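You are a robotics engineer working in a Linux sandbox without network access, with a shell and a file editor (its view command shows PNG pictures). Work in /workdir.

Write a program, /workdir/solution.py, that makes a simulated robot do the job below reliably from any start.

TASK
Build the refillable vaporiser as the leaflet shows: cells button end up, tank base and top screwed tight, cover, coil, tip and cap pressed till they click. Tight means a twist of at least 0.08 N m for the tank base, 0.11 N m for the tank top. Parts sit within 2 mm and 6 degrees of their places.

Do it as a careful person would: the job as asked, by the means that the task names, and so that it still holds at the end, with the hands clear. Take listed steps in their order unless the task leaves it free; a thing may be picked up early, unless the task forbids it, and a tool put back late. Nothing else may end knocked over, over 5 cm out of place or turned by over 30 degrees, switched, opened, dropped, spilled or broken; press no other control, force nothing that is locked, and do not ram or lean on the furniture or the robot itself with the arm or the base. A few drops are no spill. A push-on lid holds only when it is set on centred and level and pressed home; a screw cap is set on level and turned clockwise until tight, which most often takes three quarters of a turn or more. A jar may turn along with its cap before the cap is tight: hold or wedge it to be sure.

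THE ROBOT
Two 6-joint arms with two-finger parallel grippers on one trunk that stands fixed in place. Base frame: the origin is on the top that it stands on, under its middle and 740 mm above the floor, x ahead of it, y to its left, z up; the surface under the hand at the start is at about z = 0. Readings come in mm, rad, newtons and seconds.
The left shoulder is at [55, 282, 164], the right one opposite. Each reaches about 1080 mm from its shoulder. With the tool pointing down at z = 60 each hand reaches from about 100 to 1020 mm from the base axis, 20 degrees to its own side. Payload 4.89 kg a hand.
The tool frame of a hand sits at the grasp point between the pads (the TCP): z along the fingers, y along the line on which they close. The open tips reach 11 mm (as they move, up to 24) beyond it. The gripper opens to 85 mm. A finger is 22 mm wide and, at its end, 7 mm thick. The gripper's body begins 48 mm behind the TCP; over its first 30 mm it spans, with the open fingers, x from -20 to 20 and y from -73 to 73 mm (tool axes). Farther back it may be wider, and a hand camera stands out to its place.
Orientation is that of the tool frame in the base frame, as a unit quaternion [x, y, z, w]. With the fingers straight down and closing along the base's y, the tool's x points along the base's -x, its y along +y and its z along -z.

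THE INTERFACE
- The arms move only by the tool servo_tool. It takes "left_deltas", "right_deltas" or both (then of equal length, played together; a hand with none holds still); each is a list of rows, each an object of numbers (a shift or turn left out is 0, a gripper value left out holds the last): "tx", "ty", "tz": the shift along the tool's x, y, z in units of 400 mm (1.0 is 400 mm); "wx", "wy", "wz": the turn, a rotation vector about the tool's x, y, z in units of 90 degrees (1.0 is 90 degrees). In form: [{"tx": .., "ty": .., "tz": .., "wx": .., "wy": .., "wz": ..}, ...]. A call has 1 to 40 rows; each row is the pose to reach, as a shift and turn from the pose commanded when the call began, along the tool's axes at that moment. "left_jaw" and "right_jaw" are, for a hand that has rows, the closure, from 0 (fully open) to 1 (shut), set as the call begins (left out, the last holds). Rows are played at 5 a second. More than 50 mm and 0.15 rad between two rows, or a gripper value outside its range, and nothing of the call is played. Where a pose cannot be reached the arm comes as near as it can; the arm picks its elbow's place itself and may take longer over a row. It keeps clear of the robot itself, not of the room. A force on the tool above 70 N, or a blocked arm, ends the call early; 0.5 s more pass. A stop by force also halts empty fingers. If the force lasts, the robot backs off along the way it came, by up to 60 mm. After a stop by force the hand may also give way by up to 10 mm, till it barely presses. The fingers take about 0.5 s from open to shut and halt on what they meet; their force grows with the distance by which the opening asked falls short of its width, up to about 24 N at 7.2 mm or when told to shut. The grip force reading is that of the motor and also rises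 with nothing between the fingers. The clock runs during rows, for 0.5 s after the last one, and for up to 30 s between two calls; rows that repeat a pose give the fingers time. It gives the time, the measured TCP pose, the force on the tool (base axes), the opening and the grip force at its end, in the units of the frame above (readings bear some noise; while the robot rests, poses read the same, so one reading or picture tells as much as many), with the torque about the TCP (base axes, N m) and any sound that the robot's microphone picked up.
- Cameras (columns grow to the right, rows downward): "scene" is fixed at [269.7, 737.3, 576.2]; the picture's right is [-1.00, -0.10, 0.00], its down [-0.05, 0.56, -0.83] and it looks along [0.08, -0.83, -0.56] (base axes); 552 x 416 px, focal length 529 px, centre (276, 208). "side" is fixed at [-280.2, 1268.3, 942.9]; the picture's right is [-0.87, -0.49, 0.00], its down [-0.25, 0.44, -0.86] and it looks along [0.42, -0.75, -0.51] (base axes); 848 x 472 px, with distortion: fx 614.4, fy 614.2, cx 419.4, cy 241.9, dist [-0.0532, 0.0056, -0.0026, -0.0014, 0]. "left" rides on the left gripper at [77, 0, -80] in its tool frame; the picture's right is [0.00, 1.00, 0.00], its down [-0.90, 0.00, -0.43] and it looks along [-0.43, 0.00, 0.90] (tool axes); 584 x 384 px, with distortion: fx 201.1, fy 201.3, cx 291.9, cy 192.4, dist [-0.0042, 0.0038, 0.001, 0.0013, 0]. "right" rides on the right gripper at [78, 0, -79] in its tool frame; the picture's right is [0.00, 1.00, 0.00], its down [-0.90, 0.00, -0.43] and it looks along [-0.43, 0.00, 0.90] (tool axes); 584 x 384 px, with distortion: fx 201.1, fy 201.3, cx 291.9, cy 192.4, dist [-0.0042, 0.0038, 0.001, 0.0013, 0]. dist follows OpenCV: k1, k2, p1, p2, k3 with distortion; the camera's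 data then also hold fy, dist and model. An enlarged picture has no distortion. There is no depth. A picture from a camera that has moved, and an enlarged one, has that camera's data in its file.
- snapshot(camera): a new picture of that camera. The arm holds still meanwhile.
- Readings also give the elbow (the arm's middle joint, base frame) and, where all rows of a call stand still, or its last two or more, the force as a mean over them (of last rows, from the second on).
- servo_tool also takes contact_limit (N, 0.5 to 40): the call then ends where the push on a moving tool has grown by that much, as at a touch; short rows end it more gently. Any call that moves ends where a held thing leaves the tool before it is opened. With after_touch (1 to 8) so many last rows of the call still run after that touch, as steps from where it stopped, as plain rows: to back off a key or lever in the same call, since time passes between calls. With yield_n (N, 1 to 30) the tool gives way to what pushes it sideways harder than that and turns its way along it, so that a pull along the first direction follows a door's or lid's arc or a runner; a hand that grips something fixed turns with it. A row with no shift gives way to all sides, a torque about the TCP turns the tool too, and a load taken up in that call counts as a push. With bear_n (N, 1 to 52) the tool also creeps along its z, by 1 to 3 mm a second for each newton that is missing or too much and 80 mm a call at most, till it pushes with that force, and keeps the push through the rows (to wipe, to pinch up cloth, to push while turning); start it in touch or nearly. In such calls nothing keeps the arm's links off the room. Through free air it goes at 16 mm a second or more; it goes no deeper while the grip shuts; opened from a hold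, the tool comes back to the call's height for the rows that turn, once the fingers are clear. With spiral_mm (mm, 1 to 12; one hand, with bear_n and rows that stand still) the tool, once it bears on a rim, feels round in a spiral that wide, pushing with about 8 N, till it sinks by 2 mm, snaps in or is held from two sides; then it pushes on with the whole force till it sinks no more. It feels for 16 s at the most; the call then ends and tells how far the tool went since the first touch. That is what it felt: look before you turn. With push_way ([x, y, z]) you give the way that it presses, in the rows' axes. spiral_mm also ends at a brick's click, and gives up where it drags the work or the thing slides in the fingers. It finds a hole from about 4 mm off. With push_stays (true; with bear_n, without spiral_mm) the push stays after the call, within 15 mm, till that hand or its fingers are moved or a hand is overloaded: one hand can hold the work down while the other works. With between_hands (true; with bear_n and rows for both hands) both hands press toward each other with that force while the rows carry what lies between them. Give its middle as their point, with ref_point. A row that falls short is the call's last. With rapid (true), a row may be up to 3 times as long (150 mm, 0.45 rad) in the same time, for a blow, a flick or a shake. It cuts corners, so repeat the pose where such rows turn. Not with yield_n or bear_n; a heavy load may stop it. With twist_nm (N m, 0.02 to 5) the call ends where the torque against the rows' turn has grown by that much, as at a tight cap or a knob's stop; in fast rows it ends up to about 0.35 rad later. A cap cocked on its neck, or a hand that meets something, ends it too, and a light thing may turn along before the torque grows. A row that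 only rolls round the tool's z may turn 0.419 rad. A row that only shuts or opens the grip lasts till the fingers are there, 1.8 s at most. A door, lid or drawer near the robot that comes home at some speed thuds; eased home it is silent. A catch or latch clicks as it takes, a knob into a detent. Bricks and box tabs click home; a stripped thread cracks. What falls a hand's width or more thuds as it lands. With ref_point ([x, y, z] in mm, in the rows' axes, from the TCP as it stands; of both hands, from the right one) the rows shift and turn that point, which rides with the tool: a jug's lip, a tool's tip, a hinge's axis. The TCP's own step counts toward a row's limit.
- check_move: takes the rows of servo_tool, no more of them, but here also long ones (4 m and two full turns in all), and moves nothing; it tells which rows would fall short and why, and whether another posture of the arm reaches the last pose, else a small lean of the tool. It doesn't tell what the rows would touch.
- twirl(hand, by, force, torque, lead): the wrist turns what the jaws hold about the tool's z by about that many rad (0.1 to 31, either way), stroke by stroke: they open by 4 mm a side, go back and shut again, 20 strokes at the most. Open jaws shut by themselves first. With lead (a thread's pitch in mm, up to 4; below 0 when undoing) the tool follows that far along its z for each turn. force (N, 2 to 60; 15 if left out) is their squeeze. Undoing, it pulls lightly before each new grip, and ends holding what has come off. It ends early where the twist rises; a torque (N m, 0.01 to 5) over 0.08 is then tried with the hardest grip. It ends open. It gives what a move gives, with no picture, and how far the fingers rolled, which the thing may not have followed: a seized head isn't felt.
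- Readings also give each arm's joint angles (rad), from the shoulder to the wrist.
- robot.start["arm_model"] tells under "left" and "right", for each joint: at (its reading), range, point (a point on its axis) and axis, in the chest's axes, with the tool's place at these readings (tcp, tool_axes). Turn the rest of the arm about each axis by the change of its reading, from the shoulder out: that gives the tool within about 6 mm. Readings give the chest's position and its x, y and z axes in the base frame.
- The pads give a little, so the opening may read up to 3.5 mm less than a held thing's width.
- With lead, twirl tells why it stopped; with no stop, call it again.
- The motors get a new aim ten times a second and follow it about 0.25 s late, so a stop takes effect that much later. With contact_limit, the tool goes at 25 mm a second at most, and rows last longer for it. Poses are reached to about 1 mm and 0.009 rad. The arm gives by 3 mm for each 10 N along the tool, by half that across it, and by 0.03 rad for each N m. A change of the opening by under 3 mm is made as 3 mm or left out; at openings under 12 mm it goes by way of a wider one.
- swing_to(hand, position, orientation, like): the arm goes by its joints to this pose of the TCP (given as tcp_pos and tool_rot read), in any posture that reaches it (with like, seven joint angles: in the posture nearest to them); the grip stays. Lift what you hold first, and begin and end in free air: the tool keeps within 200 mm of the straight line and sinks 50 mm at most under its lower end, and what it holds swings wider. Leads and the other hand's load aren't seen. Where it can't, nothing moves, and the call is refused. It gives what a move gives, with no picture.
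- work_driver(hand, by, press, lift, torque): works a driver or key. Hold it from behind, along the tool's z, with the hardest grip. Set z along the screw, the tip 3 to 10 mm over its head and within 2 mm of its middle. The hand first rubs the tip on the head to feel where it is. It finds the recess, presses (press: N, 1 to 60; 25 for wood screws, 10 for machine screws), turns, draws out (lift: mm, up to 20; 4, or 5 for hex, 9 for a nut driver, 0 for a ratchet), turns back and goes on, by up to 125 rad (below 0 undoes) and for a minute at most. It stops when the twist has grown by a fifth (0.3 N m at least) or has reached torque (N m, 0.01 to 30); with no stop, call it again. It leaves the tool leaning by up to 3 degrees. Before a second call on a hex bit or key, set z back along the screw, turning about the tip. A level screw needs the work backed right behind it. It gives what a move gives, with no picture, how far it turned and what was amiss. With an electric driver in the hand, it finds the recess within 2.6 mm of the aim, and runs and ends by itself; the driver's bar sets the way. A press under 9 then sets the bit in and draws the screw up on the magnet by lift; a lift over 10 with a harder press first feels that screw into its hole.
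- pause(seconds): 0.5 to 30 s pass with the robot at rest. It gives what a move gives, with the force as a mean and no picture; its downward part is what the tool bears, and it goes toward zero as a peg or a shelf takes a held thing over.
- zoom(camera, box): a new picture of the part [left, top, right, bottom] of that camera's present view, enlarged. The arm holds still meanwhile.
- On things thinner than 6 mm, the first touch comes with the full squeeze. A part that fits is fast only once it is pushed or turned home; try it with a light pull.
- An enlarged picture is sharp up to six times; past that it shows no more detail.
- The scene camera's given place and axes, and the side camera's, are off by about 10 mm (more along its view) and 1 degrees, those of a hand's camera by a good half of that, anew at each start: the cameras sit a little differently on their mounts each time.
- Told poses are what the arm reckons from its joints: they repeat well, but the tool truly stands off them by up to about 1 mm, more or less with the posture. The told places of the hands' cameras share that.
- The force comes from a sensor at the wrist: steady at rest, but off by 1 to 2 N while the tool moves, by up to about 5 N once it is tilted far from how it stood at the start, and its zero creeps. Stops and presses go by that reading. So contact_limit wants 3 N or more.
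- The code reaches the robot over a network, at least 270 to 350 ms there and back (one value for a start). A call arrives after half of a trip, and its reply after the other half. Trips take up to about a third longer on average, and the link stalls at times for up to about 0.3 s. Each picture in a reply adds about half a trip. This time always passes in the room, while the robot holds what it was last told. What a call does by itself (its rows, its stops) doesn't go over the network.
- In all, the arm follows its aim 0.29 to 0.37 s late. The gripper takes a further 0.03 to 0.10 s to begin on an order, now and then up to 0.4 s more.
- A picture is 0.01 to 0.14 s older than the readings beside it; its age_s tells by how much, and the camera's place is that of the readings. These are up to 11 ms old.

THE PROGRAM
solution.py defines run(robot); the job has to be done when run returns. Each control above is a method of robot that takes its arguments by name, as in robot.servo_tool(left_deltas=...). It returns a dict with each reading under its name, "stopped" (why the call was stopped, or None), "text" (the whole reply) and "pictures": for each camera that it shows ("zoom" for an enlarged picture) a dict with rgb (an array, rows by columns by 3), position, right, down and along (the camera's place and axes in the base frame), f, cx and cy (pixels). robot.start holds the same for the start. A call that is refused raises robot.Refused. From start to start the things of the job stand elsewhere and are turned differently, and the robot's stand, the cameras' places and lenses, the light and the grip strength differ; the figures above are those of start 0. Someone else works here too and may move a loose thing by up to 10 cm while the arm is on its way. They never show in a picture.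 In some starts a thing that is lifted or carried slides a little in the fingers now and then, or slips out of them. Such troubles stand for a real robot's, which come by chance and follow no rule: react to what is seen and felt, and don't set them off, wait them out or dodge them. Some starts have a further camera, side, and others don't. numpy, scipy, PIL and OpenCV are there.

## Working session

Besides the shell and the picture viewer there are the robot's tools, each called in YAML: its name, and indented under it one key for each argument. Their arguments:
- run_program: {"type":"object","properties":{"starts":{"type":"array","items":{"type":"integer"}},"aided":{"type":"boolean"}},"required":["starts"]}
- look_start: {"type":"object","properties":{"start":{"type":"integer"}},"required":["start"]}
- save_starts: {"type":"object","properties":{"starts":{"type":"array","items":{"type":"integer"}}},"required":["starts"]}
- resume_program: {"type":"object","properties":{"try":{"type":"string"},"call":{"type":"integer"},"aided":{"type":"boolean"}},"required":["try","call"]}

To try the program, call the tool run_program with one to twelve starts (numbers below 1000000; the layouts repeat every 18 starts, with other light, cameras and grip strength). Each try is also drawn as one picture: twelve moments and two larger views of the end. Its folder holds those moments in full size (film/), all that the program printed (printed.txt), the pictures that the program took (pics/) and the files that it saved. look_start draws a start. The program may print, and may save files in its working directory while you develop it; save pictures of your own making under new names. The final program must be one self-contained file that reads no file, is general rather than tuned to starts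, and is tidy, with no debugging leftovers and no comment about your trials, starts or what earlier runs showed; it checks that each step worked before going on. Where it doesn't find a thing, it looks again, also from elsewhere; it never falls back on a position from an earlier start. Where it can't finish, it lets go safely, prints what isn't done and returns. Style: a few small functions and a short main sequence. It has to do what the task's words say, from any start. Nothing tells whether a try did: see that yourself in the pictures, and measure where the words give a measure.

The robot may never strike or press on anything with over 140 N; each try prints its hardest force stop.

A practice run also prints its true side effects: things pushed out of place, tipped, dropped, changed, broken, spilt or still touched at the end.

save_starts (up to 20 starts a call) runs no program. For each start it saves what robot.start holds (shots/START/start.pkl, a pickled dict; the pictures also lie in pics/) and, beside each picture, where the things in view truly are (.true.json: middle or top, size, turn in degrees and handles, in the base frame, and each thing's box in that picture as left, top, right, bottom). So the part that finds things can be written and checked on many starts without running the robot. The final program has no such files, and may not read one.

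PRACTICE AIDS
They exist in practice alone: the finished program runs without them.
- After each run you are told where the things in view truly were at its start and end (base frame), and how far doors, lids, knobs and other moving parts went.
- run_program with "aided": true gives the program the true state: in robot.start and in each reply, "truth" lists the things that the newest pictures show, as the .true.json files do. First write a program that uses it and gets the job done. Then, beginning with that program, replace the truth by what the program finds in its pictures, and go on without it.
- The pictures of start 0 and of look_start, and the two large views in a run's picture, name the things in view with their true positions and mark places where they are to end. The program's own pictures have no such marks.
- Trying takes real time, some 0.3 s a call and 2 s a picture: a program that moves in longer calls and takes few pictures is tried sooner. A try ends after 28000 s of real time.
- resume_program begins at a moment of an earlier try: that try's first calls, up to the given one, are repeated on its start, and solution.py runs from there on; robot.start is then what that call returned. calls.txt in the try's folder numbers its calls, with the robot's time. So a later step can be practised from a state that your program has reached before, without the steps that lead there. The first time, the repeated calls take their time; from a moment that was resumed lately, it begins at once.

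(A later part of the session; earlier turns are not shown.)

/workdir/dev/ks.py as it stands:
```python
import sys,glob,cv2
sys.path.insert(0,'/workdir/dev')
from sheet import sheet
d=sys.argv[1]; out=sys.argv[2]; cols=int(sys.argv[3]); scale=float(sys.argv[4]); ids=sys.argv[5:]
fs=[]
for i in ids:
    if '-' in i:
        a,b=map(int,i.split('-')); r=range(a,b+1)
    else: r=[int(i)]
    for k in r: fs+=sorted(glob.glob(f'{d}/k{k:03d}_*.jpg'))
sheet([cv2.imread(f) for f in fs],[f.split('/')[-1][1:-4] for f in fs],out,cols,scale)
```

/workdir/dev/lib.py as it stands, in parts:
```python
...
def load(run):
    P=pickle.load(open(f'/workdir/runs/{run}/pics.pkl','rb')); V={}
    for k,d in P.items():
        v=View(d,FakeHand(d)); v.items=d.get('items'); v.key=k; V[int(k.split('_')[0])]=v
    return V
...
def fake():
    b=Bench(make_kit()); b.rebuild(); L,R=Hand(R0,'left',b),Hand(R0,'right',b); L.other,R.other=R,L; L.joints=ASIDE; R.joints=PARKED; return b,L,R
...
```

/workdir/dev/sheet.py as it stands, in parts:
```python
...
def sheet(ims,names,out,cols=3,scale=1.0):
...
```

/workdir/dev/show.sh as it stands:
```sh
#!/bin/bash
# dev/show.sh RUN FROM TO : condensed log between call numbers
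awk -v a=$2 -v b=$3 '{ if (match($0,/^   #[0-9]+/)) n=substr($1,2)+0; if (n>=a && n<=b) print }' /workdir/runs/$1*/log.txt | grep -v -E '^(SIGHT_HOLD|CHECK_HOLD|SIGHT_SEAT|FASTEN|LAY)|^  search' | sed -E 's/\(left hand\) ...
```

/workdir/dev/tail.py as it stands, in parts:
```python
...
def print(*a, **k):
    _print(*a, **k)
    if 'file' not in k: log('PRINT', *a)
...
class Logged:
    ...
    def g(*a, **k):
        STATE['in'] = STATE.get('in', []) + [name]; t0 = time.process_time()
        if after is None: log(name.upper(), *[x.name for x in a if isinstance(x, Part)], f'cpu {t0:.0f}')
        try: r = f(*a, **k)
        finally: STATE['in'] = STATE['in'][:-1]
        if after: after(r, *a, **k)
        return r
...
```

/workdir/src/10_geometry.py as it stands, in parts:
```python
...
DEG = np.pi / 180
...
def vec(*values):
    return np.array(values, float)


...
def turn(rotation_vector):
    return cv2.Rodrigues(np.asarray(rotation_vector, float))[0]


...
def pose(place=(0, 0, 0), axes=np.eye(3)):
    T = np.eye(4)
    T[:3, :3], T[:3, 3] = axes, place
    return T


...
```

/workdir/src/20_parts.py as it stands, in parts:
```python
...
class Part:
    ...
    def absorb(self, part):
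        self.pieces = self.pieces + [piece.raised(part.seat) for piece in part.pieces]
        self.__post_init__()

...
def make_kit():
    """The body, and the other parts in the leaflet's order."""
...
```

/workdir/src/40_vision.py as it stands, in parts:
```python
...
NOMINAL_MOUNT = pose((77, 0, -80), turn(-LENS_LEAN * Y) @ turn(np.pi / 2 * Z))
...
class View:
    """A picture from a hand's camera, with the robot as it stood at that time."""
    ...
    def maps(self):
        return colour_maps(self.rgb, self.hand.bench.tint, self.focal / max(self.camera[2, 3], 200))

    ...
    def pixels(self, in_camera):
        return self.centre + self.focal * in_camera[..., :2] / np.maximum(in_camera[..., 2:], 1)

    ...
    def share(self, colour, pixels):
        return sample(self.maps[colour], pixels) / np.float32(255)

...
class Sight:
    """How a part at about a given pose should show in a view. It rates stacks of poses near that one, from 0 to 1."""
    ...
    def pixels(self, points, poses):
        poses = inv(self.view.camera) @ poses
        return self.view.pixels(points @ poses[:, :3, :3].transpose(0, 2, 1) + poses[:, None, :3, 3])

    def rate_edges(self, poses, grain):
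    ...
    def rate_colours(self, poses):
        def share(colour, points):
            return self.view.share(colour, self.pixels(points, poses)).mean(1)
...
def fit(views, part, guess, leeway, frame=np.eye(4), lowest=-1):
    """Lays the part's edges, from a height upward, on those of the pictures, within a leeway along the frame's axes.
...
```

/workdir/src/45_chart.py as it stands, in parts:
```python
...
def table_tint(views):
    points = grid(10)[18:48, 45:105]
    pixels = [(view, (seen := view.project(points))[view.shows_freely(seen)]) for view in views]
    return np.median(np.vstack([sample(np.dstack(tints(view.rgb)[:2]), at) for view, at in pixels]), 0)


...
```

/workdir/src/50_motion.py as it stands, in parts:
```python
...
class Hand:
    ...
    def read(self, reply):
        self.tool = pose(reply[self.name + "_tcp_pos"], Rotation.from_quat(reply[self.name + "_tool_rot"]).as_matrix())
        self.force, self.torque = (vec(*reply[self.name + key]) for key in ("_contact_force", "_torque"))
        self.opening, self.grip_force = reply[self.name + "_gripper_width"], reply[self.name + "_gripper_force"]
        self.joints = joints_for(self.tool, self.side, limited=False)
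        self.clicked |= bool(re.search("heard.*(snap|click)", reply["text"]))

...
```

```bash
cd /workdir; sed -i "s/|^  search'/|^STILL'/" dev/show.sh; grep -n -E "LAY|PRINT|heard|left the" runs/022_start0/log.txt | cut -c1-150| head -20; dev/show.sh 022_start0 180 215
```

```text
61:LAY body first cell cpu 44
103:LAY body second cell cpu 46
145:LAY body cover cpu 49
170:   #141 t259 l8 bear=30 p 356.9 97.7 100 F -5.9 3.5 30.6 Tz 0.07 w 0.0 14.6 heard: snap
189:LAY body tank base cpu 52
257:LAY body air ring cpu 59
282:PRINT Setback: the air ring is not on its seat
311:PRINT Setback: the air ring is not where it was seen
340:PRINT Setback: the air ring is not where it was seen
369:PRINT Setback: the air ring is not where it was seen
398:PRINT Setback: the air ring is not where it was seen
423:PRINT Not done: air ring, coil, seal ring, tube, tank top, drip tip, dust cap
 #180 t358 l2 jaw=37 p 380.7 134.2 110.2 F -1 0 0 Tz 0.0 w 37.1 0.0 
 #181 t359 l3 p 380.6 134.2 110.2 F -0.9 -0.2 0.1 Tz 0.0 w 37.1 0.1 
TIGHTEN tank base
 #182 t360 l0 seconds=0.5 p 380.6 134.2 110.2 F -1.1 -0.3 -0.1 Tz -0.01 w 37.1 0.1 
 #183 t362 l2 jaw=16 p 380.5 134.3 110.3 F -1.7 -0.3 -0.1 Tz 0.01 w 25.0 23.9 
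 #184 t364 l3 bear=13 p 380.9 134.4 110.3 F -3.4 1.1 14 Tz 0.1 w 25.0 24.0 
 #185 t366 l3 bear=14 p 381 134.4 110.3 F -1.3 1.5 13.6 Tz 0.22 w 25.0 23.3 
 #186 t367 l2 p 380.6 134.5 110.4 F 2.1 0.2 1 Tz 0.09 w 25.0 23.2 
 #187 t368 l2 jaw=37 p 380.7 134.5 110.3 F 0 -0.5 0.5 Tz 0.0 w 36.8 0.1 
 #188 t370 l4 p 380.6 134.7 139.9 F -1 -0.8 0 Tz -0.01 w 36.8 0.1 
INSPECT body
 #189 t375 l17 jaw=45 p 404.2 173.7 252.7 F -0.7 0.1 0.3 Tz 0.0 w 44.8 0.2 
 #191 t378 l6 jaw=45 p 349.7 86.2 226.5 F -1.1 0.1 0.7 Tz 0.0 w 44.8 0.1 
 identify body 0.10 [377.2 125.8 0. ] yaw -117.6 (vs truth@192 [ 8.2 13.8 0. ] tilt 0 yaw 63.0)
 fit k[30, 31] inspect body borne 0.37 moved [ 0.1 1.04 -1.1 ] 0.6deg -> [377.4 126.9 -1.1] yaw -117.0 (vs truth@192 [ 8.4 14.9 -1.1] tilt 0 yaw 63.0)
 grasp building=True pitch -0>0 w 30.6 at [333. -79. 38.9] yaw 90
INSPECT air ring
 #193 t383 l6 jaw=45 p 332.9 -5.4 168.7 F -0.9 0.2 0.5 Tz 0.01 w 44.8 0.0 
 #195 t386 l6 jaw=45 p 333 -108.4 142.3 F -0.9 -0.2 0.5 Tz 0.0 w 44.8 0.1 
 identify air ring 0.50 [333.8 -79.4 14. ] yaw 0.0 (vs truth@196 [-0.2 -0.4 0.5] tilt 1 yaw -89.0)
 fit k[32, 33] inspect air ring borne 0.73 moved [ 0.12 0.3 -0.93] 0.0deg -> [333.9 -79.1 13.1] yaw 0.0 (vs truth@196 [-0.1 -0.1 -0.4] tilt 1 yaw -89.0)
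 grasp building=True pitch -0>0 w 30.6 at [333.9 -79.1 38.9] yaw 90
TAKE
 #197 t388 l6 jaw=42.6 p 333.7 -79.3 58.8 F -1.2 -0.3 0.9 Tz 0.02 w 41.9 0.0 
 search still_there air ring 0.50 off [ 0. -0.6 0. ] n 198
 #199 t391 l5 contact=5 p 333.7 -79.2 38.9 F -1.3 0.1 0.6 Tz 0.01 w 41.9 0.0 
 fit k[34] sight_hold air ring borne 0.63 moved [-0.8 0.11 1.35] 1.2deg -> [333.8 -78.2 12.7] yaw -0.0 z[-0.0, -0.022, 1.0] (vs truth@200 [-0.2 0.7 -0.8] tilt 1 yaw -89.0)
 #201 t394 l2 jaw=21.6 p 333.7 -79.2 39.1 F -0.7 -0.2 1.1 Tz 0.01 w 30.4 23.5 
 #202 t395 l3 p 333.7 -79.3 59.1 F -0.4 -0.2 -0.4 Tz 0.01 w 30.4 23.3 
 #203 t399 l13 p 362 177.8 252.2 F -0.2 -0.7 -0.1 Tz 0.0 w 30.4 23.0 
 search sight_seat body 0.27 off [0.6 1.9 0. ] n 204
 fit k[35] sight_seat body borne 0.32 moved [0.18 0.33 0. ] 0.1deg -> [378.1 129.1 0. ] yaw -116.8 (vs truth@204 [ 9.1 17.1 0. ] tilt 0 yaw 63.0)
 fit k[36] sight_seat body borne 0.21 moved [0.21 0.51 0. ] 0.0deg -> [378.3 129.6 0. ] yaw -116.8 (vs truth@204 [ 9.3 17.6 0. ] tilt 0 yaw 63.0)
 fit k[37] sight_hold air ring borne 0.70 moved [ 0.12 -0.02 0.66] 0.9deg -> [361.8 178.5 225.3] yaw 3.1 z[0.0, -0.003, 1.0] (vs truth@205 [-0.2 0.5 -2.2] tilt 1 yaw -85.0)
 #206 t403 l7 p 367.3 106.9 141 F -0.7 -0.1 1 Tz 0.01 w 30.4 23.4 
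 search still_there body 0.24 off [-2. -5.8 0. ] n 207
 fit k[38] sight_hold air ring borne 0.82 moved [ 0.04 -0.04 0.01] 0.3deg -> [367.1 107.9 114.1] yaw 3.1 z[0.003, -0.011, 1.0] (vs truth@208 [ 0.1 -0.1 -1.4] tilt 1 yaw -85.0)
SLIP_IN air ring
 #209 t405 l2 p 367.5 106.9 144 F -1.3 -0.3 0 Tz -0.01 w 30.4 23.4 
 #210 t409 l15 contact=4 p 366.6 106.4 109.4 F -0.9 -0.5 1 Tz 0.01 w 30.4 23.9 
 #211 t411 l2 jaw=42.6 p 366.6 106.4 109.4 F -1 -0.2 1.3 Tz 0.01 w 42.2 0.0 
TAMP body air ring
 #212 t412 l3 p 366.8 106.3 125.2 F -0.2 0.7 0.8 Tz 0.0 w 42.2 0.1 
 #213 t414 l2 jaw=26.5 p 366.8 106.3 125.1 F -0.5 0.4 0.9 Tz 0.0 w 26.2 0.1 
 #214 t416 l8 contact=4 p 366.5 106.6 113.1 F -0.9 -0.3 0.8 Tz 0.02 w 26.2 0.0 
 #215 t418 l2 p 366.6 106.6 113.1 F -0.9 0.3 1.1 Tz 0.01 w 26.2 0.1 
```

```bash
cd /workdir; ls runs/022_start0/pics | sed -n '100,106p'; cat >> dev/lib.py <<'E'
def loadrun(name):
    d=glob.glob(f'/workdir/runs/{name}*')[0]; M=pickle.load(open(d+'/meta.pkl','rb')); b,L,R=fake(); V={}
    fits=[m for m in M if 'fit' in m]; L.mount=fits[0]['mount'] if fits else NOMINAL_MOUNT
    class Lazy(dict):
        def __missing__(s,n):
            m=metas[n]; L.tool,L.opening,L.joints,R.joints=m['tool'],m['opening'],m['joints'],m['other']
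            v=View(dict(m,rgb=cv2.imread(f'{d}/pics/{n:03d}_zoom.png')[:,:,::-1]),L); v.n=n; s[n]=v; return v
    metas={m['n']:m for m in M if 'n' in m}; V=Lazy(); V.ns=sorted(metas)
    b.tint=table_tint([V[n] for n in V.ns[:20]])
    return b,L,V,fits
def built(upto):
    body,*parts=make_kit()
    for p in parts[:upto]: body.absorb(p)
    return body
def part_named(n): return next(p for p in make_kit() if p.name==n)
E
python dev/ks.py runs/022_start0 pics/m.png 3 .7 30 31 35 38 39 40; cat dev/sheet.py | head -20
```

```text
090_zoom.png
094_zoom.json
094_zoom.png
095_zoom.json
095_zoom.png
098_zoom.json
098_zoom.png
import sys,pickle,numpy as np,cv2
def sheet(ims,names,out,cols=3,scale=1.0):
    H=max(i.shape[0] for i in ims); W=max(i.shape[1] for i in ims)
    tiles=[]
    for im,n in zip(ims,names):
        t=np.zeros((H,W,3),np.uint8); t[:im.shape[0],:im.shape[1]]=im
        if scale!=1: t=cv2.resize(t,None,fx=scale,fy=scale,interpolation=cv2.INTER_AREA)
        cv2.putText(t,str(n),(5,16),0,0.55,(0,255,255),1); tiles.append(t)
    while len(tiles)%cols: tiles.append(np.zeros_like(tiles[0]))
    cv2.imwrite(out,np.vstack([np.hstack(tiles[i:i+cols]) for i in range(0,len(tiles),cols)]))
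if __name__=='__main__':
    p=pickle.load(open(sys.argv[1],'rb')); a,b=int(sys.argv[2]),int(sys.argv[3])
    ks=list(p)[a:b]
    sheet([p[k]['rgb'][:,:,::-1] for k in ks],ks,sys.argv[4],int(sys.argv[5]) if len(sys.argv)>5 else 3,float(sys.argv[6]) if len(sys.argv)>6 else 1)
```

View /workdir/pics/m.png

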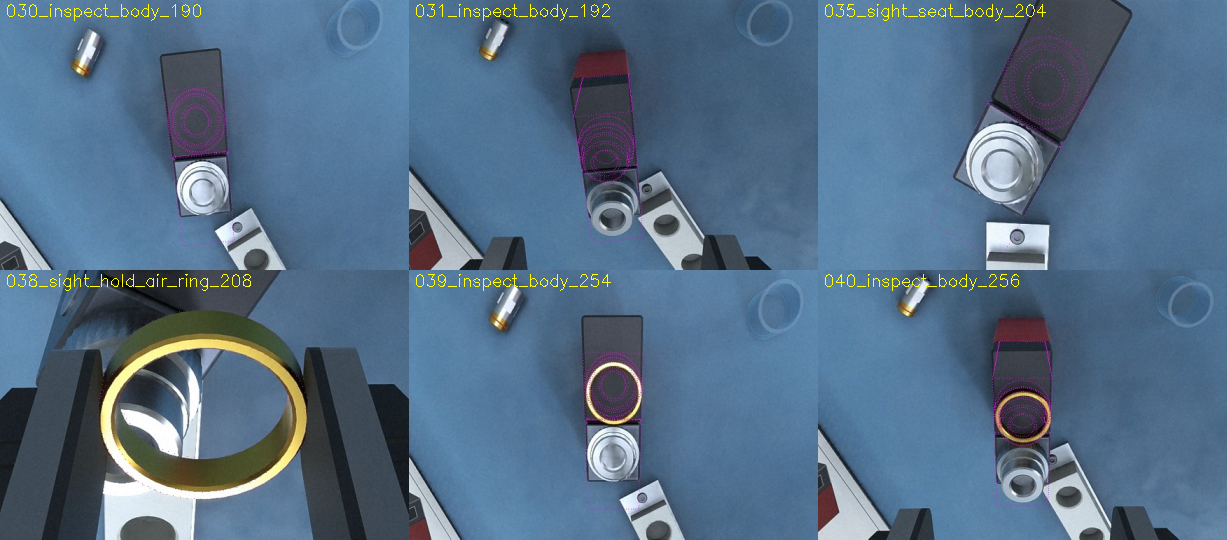

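```bash
cd /workdir; cat > dev/t1.py <<'E'
exec(open('/workdir/dev/lib.py').read())
b,L,V,F=loadrun('022_start0'); body=built(4)
T=pose((369,112,0),turn(63*DEG*Z)); views=[V[190],V[192]]
T,bo=fit(views,body,T,vec(3,3,0,0,0,.1)); print(T[:3,3],bo)
for v in views:
    s=Sight(v,body,T); g,be=s.looks
    print(s.rate_edges(T[None],.5),s.rate_colours(T[None]),{c:(len(p),v.share(c,s.pixels(p,T[None])).mean().round(2)) for c,p in g.items()})
ims=[]
for v in views: ims+=[v.rgb[:,:,::-1],np.dstack([v.maps['table'],v.maps['dark'],v.maps['red']]),np.dstack([v.maps['grey']]*3)]
from sheet import sheet
sheet(ims,range(6),'/workdir/pics/m.png',3,.7)
E
cd dev && python t1.py; cd ..; grep -n -E "^LAY|PRINT|heard|left the" runs/022_start1/log.txt | cut -c1-130| head -32;  grep -h "identify body" runs/022*/log.txt | cut -c1-150
```

```text
61:LAY body first cell cpu 45
103:LAY body second cell cpu 48
140:PRINT Setback: the cover has moved
148:PRINT Setback: the cover is not where it was seen
216:LAY body cover cpu 90
241:   #209 t418 l8 bear=30 p 422.2 99.4 99.2 F -5.9 3.1 31.8 Tz 0.02 w 0.0 25.1 heard: snap
260:LAY body tank base cpu 92
332:LAY body air ring cpu 100
399:LAY body coil cpu 105
423:   #329 t666 l8 bear=20 p 383.2 117.3 142.4 F -4.3 1.9 20.5 Tz 0.02 w 0.0 25.4 heard: snap
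442:LAY body seal ring cpu 108
470:PRINT Setback: the seal ring is not home
487:PRINT Setback: the seal ring is not home
504:PRINT Setback: the seal ring is not home
521:PRINT Setback: the seal ring is not home
538:PRINT Setback: the seal ring is not home
555:PRINT Setback: the seal ring is not home
572:PRINT Setback: the seal ring is not home
589:PRINT Setback: the seal ring is not home
606:PRINT Setback: the seal ring is not home
623:PRINT Setback: the seal ring is not home
640:PRINT Setback: the seal ring is not home
657:PRINT Setback: the seal ring is not home
674:PRINT Setback: the seal ring is not home
691:PRINT Setback: the seal ring is not home
724:LAY body tube cpu 121
778:LAY body tank top cpu 124
841:PRINT Setback: the body is not where it was seen
858:PRINT Setback: the body is not where it was seen
875:PRINT Setback: the body is not where it was seen
892:PRINT Setback: the body is not where it was seen
909:PRINT Setback: the body is not where it was seen
  identify body 0.37 [364.6 112.7   0. ] yaw 57.5 z[0.0, 0.0, 1.0] (vs truth@62 [-0.4 -0.3  0. ] tilt 0 yaw 58.0)
  identify body 0.46 [365.3 112.    0. ] yaw 58.4 z[0.0, 0.0, 1.0] (vs truth@66 [ 0.3 -1.   0. ] tilt 0 yaw 58.0)
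  identify body 0.10 [377.2 125.8   0. ] yaw -117.6 z[0.0, 0.0, 1.0] (vs truth@192 [ 8.2 13.8  0. ] tilt 0 yaw 63.0)
  identify body 0.26 [369.3 111.7   0. ] yaw 63.1 z[0.0, 0.0, 1.0] (vs truth@252 [ 0.3 -0.3  0. ] tilt 0 yaw 63.0)
  identify body 0.17 [376.3 125.5   0. ] yaw -117.2 z[0.0, 0.0, 1.0] (vs truth@256 [ 7.3 13.5  0. ] tilt 0 yaw 63.0)
  identify body 0.20 [370.  111.3   0. ] yaw 63.5 z[0.0, 0.0, 1.0] (vs truth@296 [ 1.  -0.7  0. ] tilt 0 yaw 63.0)
  identify body 0.17 [376.3 125.1   0. ] yaw -117.0 z[0.0, 0.0, 1.0] (vs truth@300 [ 7.3 13.1  0. ] tilt 0 yaw 63.0)
  identify body 0.20 [368.8 111.8   0. ] yaw 63.1 z[0.0, 0.0, 1.0] (vs truth@340 [-0.2 -0.2  0. ] tilt 0 yaw 63.0)
  identify body 0.17 [376.8 125.8   0. ] yaw -117.6 z[0.0, 0.0, 1.0] (vs truth@344 [ 7.8 13.8  0. ] tilt 0 yaw 63.0)
  identify body 0.35 [369.1 111.1   0. ] yaw 62.9 z[0.0, 0.0, 1.0] (vs truth@384 [ 0.1 -0.9  0. ] tilt 0 yaw 63.0)
  identify body 0.17 [377.1 125.6   0. ] yaw -117.6 z[0.0, 0.0, 1.0] (vs truth@388 [ 8.1 13.6  0. ] tilt 0 yaw 63.0)
  identify body 0.23 [369.8 112.    0. ] yaw 65.2 z[0.0, 0.0, 1.0] (vs truth@428 [ 0.8 -0.   0. ] tilt 0 yaw 63.0)
  identify body 0.17 [376.8 125.1   0. ] yaw -118.2 z[0.0, 0.0, 1.0] (vs truth@432 [ 7.8 13.1  0. ] tilt 0 yaw 63.0)
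  identify body 0.35 [406.9 106.6   0. ] yaw 154.2 z[0.0, 0.0, 1.0] (vs truth@62 [-0.1 -0.4  0. ] tilt 0 yaw 155.0)
  identify body 0.39 [406.8 107.5   0. ] yaw 155.3 z[0.0, 0.0, 1.0] (vs truth@66 [-0.2  0.5  0. ] tilt 0 yaw 155.0)
  identify body 0.47 [407.  105.6   0. ] yaw 153.2 z[0.0, 0.0, 1.0] (vs truth@163 [-1.  -1.4  0. ] tilt 0 yaw 155.0)
  identify body 0.31 [407.4 108.2   0. ] yaw 151.5 z[0.0, 0.0, 1.0] (vs truth@168 [-0.6  1.2  0. ] tilt 0 yaw 155.0)
  identify body 0.11 [405.3 106.7   0. ] yaw 157.9 z[0.0, 0.0, 1.0] (vs truth@264 [-1.7 -0.3  0. ] tilt 0 yaw 156.0)
  identify body 0.07 [397.2 109.8   0. ] yaw -36.5 z[0.0, 0.0, 1.0] (vs truth@596 [-14.8   5.8   0. ] tilt 0 yaw 159.0)
  identify body 0.21 [410.8 104.4   0. ] yaw 157.3 z[0.0, 0.0, 1.0] (vs truth@631 [-1.2  0.4  0. ] tilt 0 yaw 159.0)
  identify body 0.09 [384.1 117.2   0. ] yaw -22.4 z[0.0, 0.0, 1.0] (vs truth@635 [-27.9  13.2   0. ] tilt 0 yaw 159.0)
  identify body 0.12 [410.3 104.    0. ] yaw 156.9 z[0.0, 0.0, 1.0] (vs truth@670 [-1.7 -0.   0. ] tilt 0 yaw 159.0)
  identify body 0.08 [382.5 115.7   0. ] yaw -17.0 z[0.0, 0.0, 1.0] (vs truth@674 [-29.5  11.7   0. ] tilt 0 yaw 159.0)
  identify body 0.17 [397.2 136.3   0. ] yaw -111.4 z[0.0, 0.0, 1.0] (vs truth@709 [-14.8  32.3   0. ] tilt 0 yaw 159.0)
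  identify body 0.03 [411.3 107.5   0. ] yaw 162.1 z[0.0, 0.0, 1.0] (vs truth@713 [-0.7  3.5  0. ] tilt 0 yaw 159.0)
  identify body 0.11 [395.6 137.4   0. ] yaw -109.8 z[0.0, 0.0, 1.0] (vs truth@748 [-16.4  33.4   0. ] tilt 0 yaw 159.0)
  identify body 0.03 [411.4 108.5   0. ] yaw 162.3 z[0.0, 0.0, 1.0] (vs truth@752 [-0.6  4.5  0. ] tilt 0 yaw 159.0)
  identify body 0.08 [404.  430.1   0. ] yaw 120.8 z[0.0, 0.0, 1.0] (vs truth@787 [ -8.  326.1   0. ] tilt 0 yaw 159.0)
  identify body 0.04 [382.3 424.7   0. ] yaw -60.5 z[0.0, 0.0, 1.0] (vs truth@792 [-29.7 320.7   0. ] tilt 0 yaw 159.0)
  identify body 0.10 [423.7 125.4   0. ] yaw 75.9 z[0.0, 0.0, 1.0] (vs truth@827 [11.7 21.4  0. ] tilt 0 yaw 159.0)
  identify body 0.07 [419.5 151.2   0. ] yaw -101.7 z[0.0, 0.0, 1.0] (vs truth@831 [ 7.5 47.2  0. ] tilt 0 yaw 159.0)
  identify body 0.08 [410. 105.   0.] yaw 156.7 z[0.0, 0.0, 1.0] (vs truth@866 [-2.  1.  0.] tilt 0 yaw 159.0)
  identify body 0.10 [383.9 118.1   0. ] yaw -22.4 z[0.0, 0.0, 1.0] (vs truth@870 [-28.1  14.1   0. ] tilt 0 yaw 159.0)
  identify body 0.38 [183.8  62.4   0. ] yaw -154.4 z[0.0, 0.0, 1.0] (vs truth@63 [ 0.8 -0.6  0. ] tilt 0 yaw -155.0)
  identify body 0.26 [183.3  62.4   0. ] yaw -154.9 z[0.0, 0.0, 1.0] (vs truth@67 [ 0.3 -0.6  0. ] tilt 0 yaw -155.0)
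  identify body 0.32 [183.9  61.8   0. ] yaw -152.9 z[0.0, 0.0, 1.0] (vs truth@146 [ 0.9 -1.2  0. ] tilt 0 yaw -155.0)
  identify body 0.12 [166.8  55.2   0. ] yaw 25.1 z[0.0, 0.0, 1.0] (vs truth@146 [-16.2  -7.8   0. ] tilt 0 yaw -155.0)
  identify body 0.34 [183.4  62.7   0. ] yaw -154.1 z[0.0, 0.0, 1.0] (vs truth@255 [ 0.4 -0.3 -0. ] tilt 0 yaw -155.0)
  identify body 0.12 [167.   54.6   0. ] yaw 25.1 z[0.0, 0.0, 1.0] (vs truth@259 [-16.   -8.4   0. ] tilt 0 yaw -155.0)
  identify body 0.23 [184.3  64.    0. ] yaw -154.1 z[0.0, 0.0, 1.0] (vs truth@299 [ 1.3  1.  -0. ] tilt 0 yaw -155.0)
  identify body 0.12 [166.6  54.8   0. ] yaw 25.4 z[0.0, 0.0, 1.0] (vs truth@303 [-16.4  -8.2   0. ] tilt 0 yaw -155.0)
  identify body 0.28 [183.9  62.2   0. ] yaw -153.7 z[0.0, 0.0, 1.0] (vs truth@343 [ 0.9 -0.8  0. ] tilt 0 yaw -155.0)
  identify body 0.12 [166.8  54.7   0. ] yaw 24.8 z[0.0, 0.0, 1.0] (vs truth@347 [-16.2  -8.3   0. ] tilt 0 yaw -155.0)
  identify body 0.28 [183.6  62.7   0. ] yaw -154.5 z[0.0, 0.0, 1.0] (vs truth@383 [ 0.6 -0.3 -0. ] tilt 0 yaw -155.0)
  identify body 0.49 [  25.7 -203.7    0. ] yaw 71.4 z[0.0, 0.0, 1.0] (vs truth@63 [0.7 0.3 0. ] tilt 0 yaw 71.0)
  identify body 0.31 [  24.8 -203.6    0. ] yaw 71.9 z[0.0, 0.0, 1.0] (vs truth@67 [-0.2  0.4  0. ] tilt 0 yaw 71.0)
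  identify body 0.46 [  24.7 -203.6    0. ] yaw 70.6 z[0.0, 0.0, 1.0] (vs truth@140 [-0.3  0.4  0. ] tilt 0 yaw 71.0)
  identify body 0.46 [  24.6 -204.2    0. ] yaw 71.5 z[0.0, 0.0, 1.0] (vs truth@144 [-0.4 -0.2  0. ] tilt 0 yaw 71.0)
  identify body 0.10 [  30.9 -188.4    0. ] yaw -109.9 z[0.0, 0.0, 1.0] (vs truth@296 [ 6.9 16.6  0. ] tilt 0 yaw 71.0)
  identify body 0.19 [  24.8 -203.9    0. ] yaw 70.0 z[0.0, 0.0, 1.0] (vs truth@332 [0.8 1.1 0. ] tilt 0 yaw 71.0)
  identify body 0.05 [  31.4 -189.6    0. ] yaw -114.8 z[0.0, 0.0, 1.0] (vs truth@336 [ 7.4 15.4  0. ] tilt 0 yaw 71.0)
  identify body 0.15 [  25.1 -204.4    0. ] yaw 70.2 z[0.0, 0.0, 1.0] (vs truth@372 [1.1 0.6 0. ] tilt 0 yaw 71.0)
  identify body 0.03 [  31.5 -188.6    0. ] yaw -109.9 z[0.0, 0.0, 1.0] (vs truth@376 [ 7.5 16.4  0. ] tilt 0 yaw 71.0)
  identify body 0.14 [   2.  -365.1    0. ] yaw 62.7 z[0.0, 0.0, 1.0] (vs truth@412 [ -22.  -160.1    0. ] tilt 0 yaw 71.0)
  identify body 0.00 None 
  identify body 0.14 [  -0.1 -207.6    0. ] yaw 169.2 z[0.0, 0.0, 1.0] (vs truth@452 [-24.1  -2.6   0. ] tilt 0 yaw 71.0)
  identify body 0.03 [ -23.2 -209.8    0. ] yaw 2.8 z[0.0, 0.0, 1.0] (vs truth@456 [-47.2  -4.8   0. ] tilt 0 yaw 71.0)
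  identify body 0.07 [  23.7 -181.5    0. ] yaw -6.6 z[0.0, 0.0, 1.0] (vs truth@492 [-0.3 23.5  0. ] tilt 0 yaw 71.0)
  identify body 0.04 [  24.7 -204.5    0. ] yaw 69.8 z[0.0, 0.0, 1.0] (vs truth@496 [0.7 0.5 0. ] tilt 0 yaw 71.0)
  identify body 0.13 [241.9 430.5   0. ] yaw -157.8 z[0.0, 0.0, 1.0] (vs truth@532 [217.9 635.5  -0. ] tilt 0 yaw 71.0)
  identify body 0.01 [247.4 437.5   0. ] yaw 49.0 z[0.0, 0.0, 1.0] (vs truth@536 [223.4 642.5   0. ] tilt 0 yaw 71.0)
  identify body 0.09 [ 560.2 -227.5    0. ] yaw 168.9 z[0.0, 0.0, 1.0] (vs truth@572 [536.2 -22.5   0. ] tilt 0 yaw 71.0)
  identify body 0.02 [ 583.1 -211.2    0. ] yaw 171.8 z[0.0, 0.0, 1.0] (vs truth@576 [559.1  -6.2   0. ] tilt 0 yaw 71.0)
  identify body 0.17 [  12.5 -388.6    0. ] yaw 62.5 z[0.0, 0.0, 1.0] (vs truth@612 [ -11.5 -183.6    0. ] tilt 0 yaw 71.0)[ WARN:0@0.596] global loadsave.cpp:275 findDecoder imread_('/workdir/runs/022_start0/pics/005_zoom.png'): can't open/read file: check file path/integrity
Traceback (most recent call last):
  File "/workdir/dev/t1.py", line 2, in <module>
    b,L,V,F=loadrun('022_start0'); body=built(4)
            ~~~~~~~^^^^^^^^^^^^^^
  File "<string>", line 63, in loadrun
  File "<string>", line 61, in __missing__
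TypeError: 'NoneType' object is not subscriptable
```

View /workdir/pics/m.png

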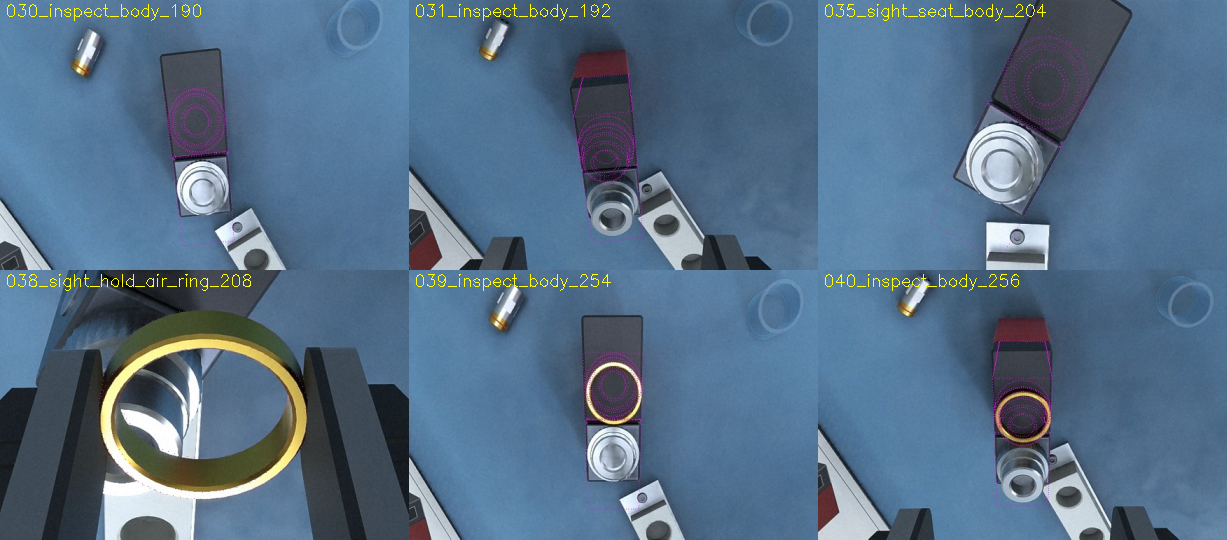

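```bash
cd /workdir; ls runs/022_start0/pics | grep png | tr '\n' ' ' | cut -c1-1500; ls runs/022_start0/pics | wc -l; head -12 runs/022_start0/calls.txt | cut -c1-150; python -c "
import pickle;M=pickle.load(open('runs/022_start0/meta.pkl','rb'));print([m['n'] for m in M if 'n' in m])"
```

```text
000_left.png 000_right.png 000_scene.png 000_side.png 006_zoom.png 007_zoom.png 008_zoom.png 009_zoom.png 012_zoom.png 013_zoom.png 014_zoom.png 015_zoom.png 017_zoom.png 018_zoom.png 019_zoom.png 021_zoom.png 023_zoom.png 024_zoom.png 026_zoom.png 027_zoom.png 029_zoom.png 030_zoom.png 031_zoom.png 033_zoom.png 036_zoom.png 037_zoom.png 038_zoom.png 039_zoom.png 041_zoom.png 042_zoom.png 043_zoom.png 045_zoom.png 048_zoom.png 050_zoom.png 053_zoom.png 055_zoom.png 058_zoom.png 060_zoom.png 063_zoom.png 065_zoom.png 068_zoom.png 070_zoom.png 073_zoom.png 075_zoom.png 078_zoom.png 080_zoom.png 083_zoom.png 085_zoom.png 087_zoom.png 090_zoom.png 094_zoom.png 095_zoom.png 098_zoom.png 099_zoom.png 112_zoom.png 114_zoom.png 117_zoom.png 119_zoom.png 124_zoom.png 125_zoom.png 127_zoom.png 128_zoom.png 141_zoom.png 143_zoom.png 146_zoom.png 148_zoom.png 153_zoom.png 154_zoom.png 156_zoom.png 157_zoom.png 172_zoom.png 174_zoom.png 176_zoom.png 178_zoom.png 183_zoom.png 184_zoom.png 187_zoom.png 188_zoom.png 223_zoom.png 225_zoom.png 228_zoom.png 230_zoom.png 232_zoom.png 234_zoom.png 238_zoom.png 239_zoom.png 241_zoom.png 243_zoom.png 255_zoom.png 256_zoom.png 257_zoom.png 258_zoom.png 260_zoom.png 261_zoom.png 262_zoom.png 263_zoom.png 265_zoom.png 266_zoom.png 267_zoom.png 268_zoom.png 270_zoom.png 271_zoom.png 272_zoom.png 273_zoom.png 275_zoom.png 276_zoom.png 277_zoom.png 278_zoom.png 281_zoom.png 282_zoom.png 283_zoom.png 284_zoom.png 286_zoom.png 287_zoom.png 288_zoom.png 289
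492
1 1.2 s servo_tool
2 2.6 s servo_tool
3 11.0 s servo_tool
4 14.0 s servo_tool
5 14.3 s zoom
6 14.8 s zoom
7 15.2 s zoom
8 15.7 s zoom
9 18.6 s servo_tool
10 18.9 s zoom
11 19.3 s zoom
12 19.8 s zoom
[5, 6, 7, 8, 10, 11, 12, 13, 15, 16, 17, 18, 20, 21, 22, 23, 25, 26, 27, 28, 30, 31, 32, 33, 35, 36, 37, 38, 40, 42, 44, 46, 48, 50, 52, 54, 56, 58, 60, 62, 64, 66, 68, 70, 72, 74, 78, 79, 81, 82, 93, 95, 97, 99, 103, 104, 106, 107, 118, 120, 122, 124, 128, 129, 131, 132, 145, 147, 149, 151, 155, 156, 158, 159, 190, 192, 194, 196, 198, 200, 204, 205, 207, 208, 219, 220, 221, 222, 224, 225, 226, 227, 229, 230, 231, 232, 234, 235, 236, 237, 239, 240, 241, 242, 244, 245, 246, 247, 249, 250, 251, 252, 254, 256, 258, 260, 263, 264, 265, 266, 268, 269, 270, 271, 273, 274, 275, 276, 278, 279, 280, 281, 283, 284, 285, 286, 288, 289, 290, 291, 293, 294, 295, 296, 298, 300, 302, 304, 307, 308, 309, 310, 312, 313, 314, 315, 317, 318, 319, 320, 322, 323, 324, 325, 327, 328, 329, 330, 332, 333, 334, 335, 337, 338, 339, 340, 342, 344, 346, 348, 351, 352, 353, 354, 356, 357, 358, 359, 361, 362, 363, 364, 366, 367, 368, 369, 371, 372, 373, 374, 376, 377, 378, 379, 381, 382, 383, 384, 386, 388, 390, 392, 395, 396, 397, 398, 400, 401, 402, 403, 405, 406, 407, 408, 410, 411, 412, 413, 415, 416, 417, 418, 420, 421, 422, 423, 425, 426, 427, 428, 430, 432]
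```

```bash
cd /workdir; python - <<'E'
p='dev/lib.py'; s=open(p).read()
s=s.replace("cv2.imread(f'{d}/pics/{n:03d}_zoom.png')","cv2.imread(files[V.ns.index(n)])").replace("    class Lazy(dict):","    files=sorted(glob.glob(d+'/pics/*_zoom.png'),key=lambda f:int(f.split('/')[-1].split('_')[0]))\n    class Lazy(dict):")
s=s.replace("    b.tint=table_tint([V[n] for n in V.ns[:20]])","    assert len(files)==len(V.ns),(len(files),len(V.ns))\n    b.tint=table_tint([V[n] for n in V.ns[:20]])")
open(p,'w').write(s)
E
cd dev && python t1.py
```

```text
[369.38 111.16   0.  ] 0.6876464281584272
[0.63] [0.] {}
[0.63] [0.31] {'red': (25, np.float32(0.29))}
```

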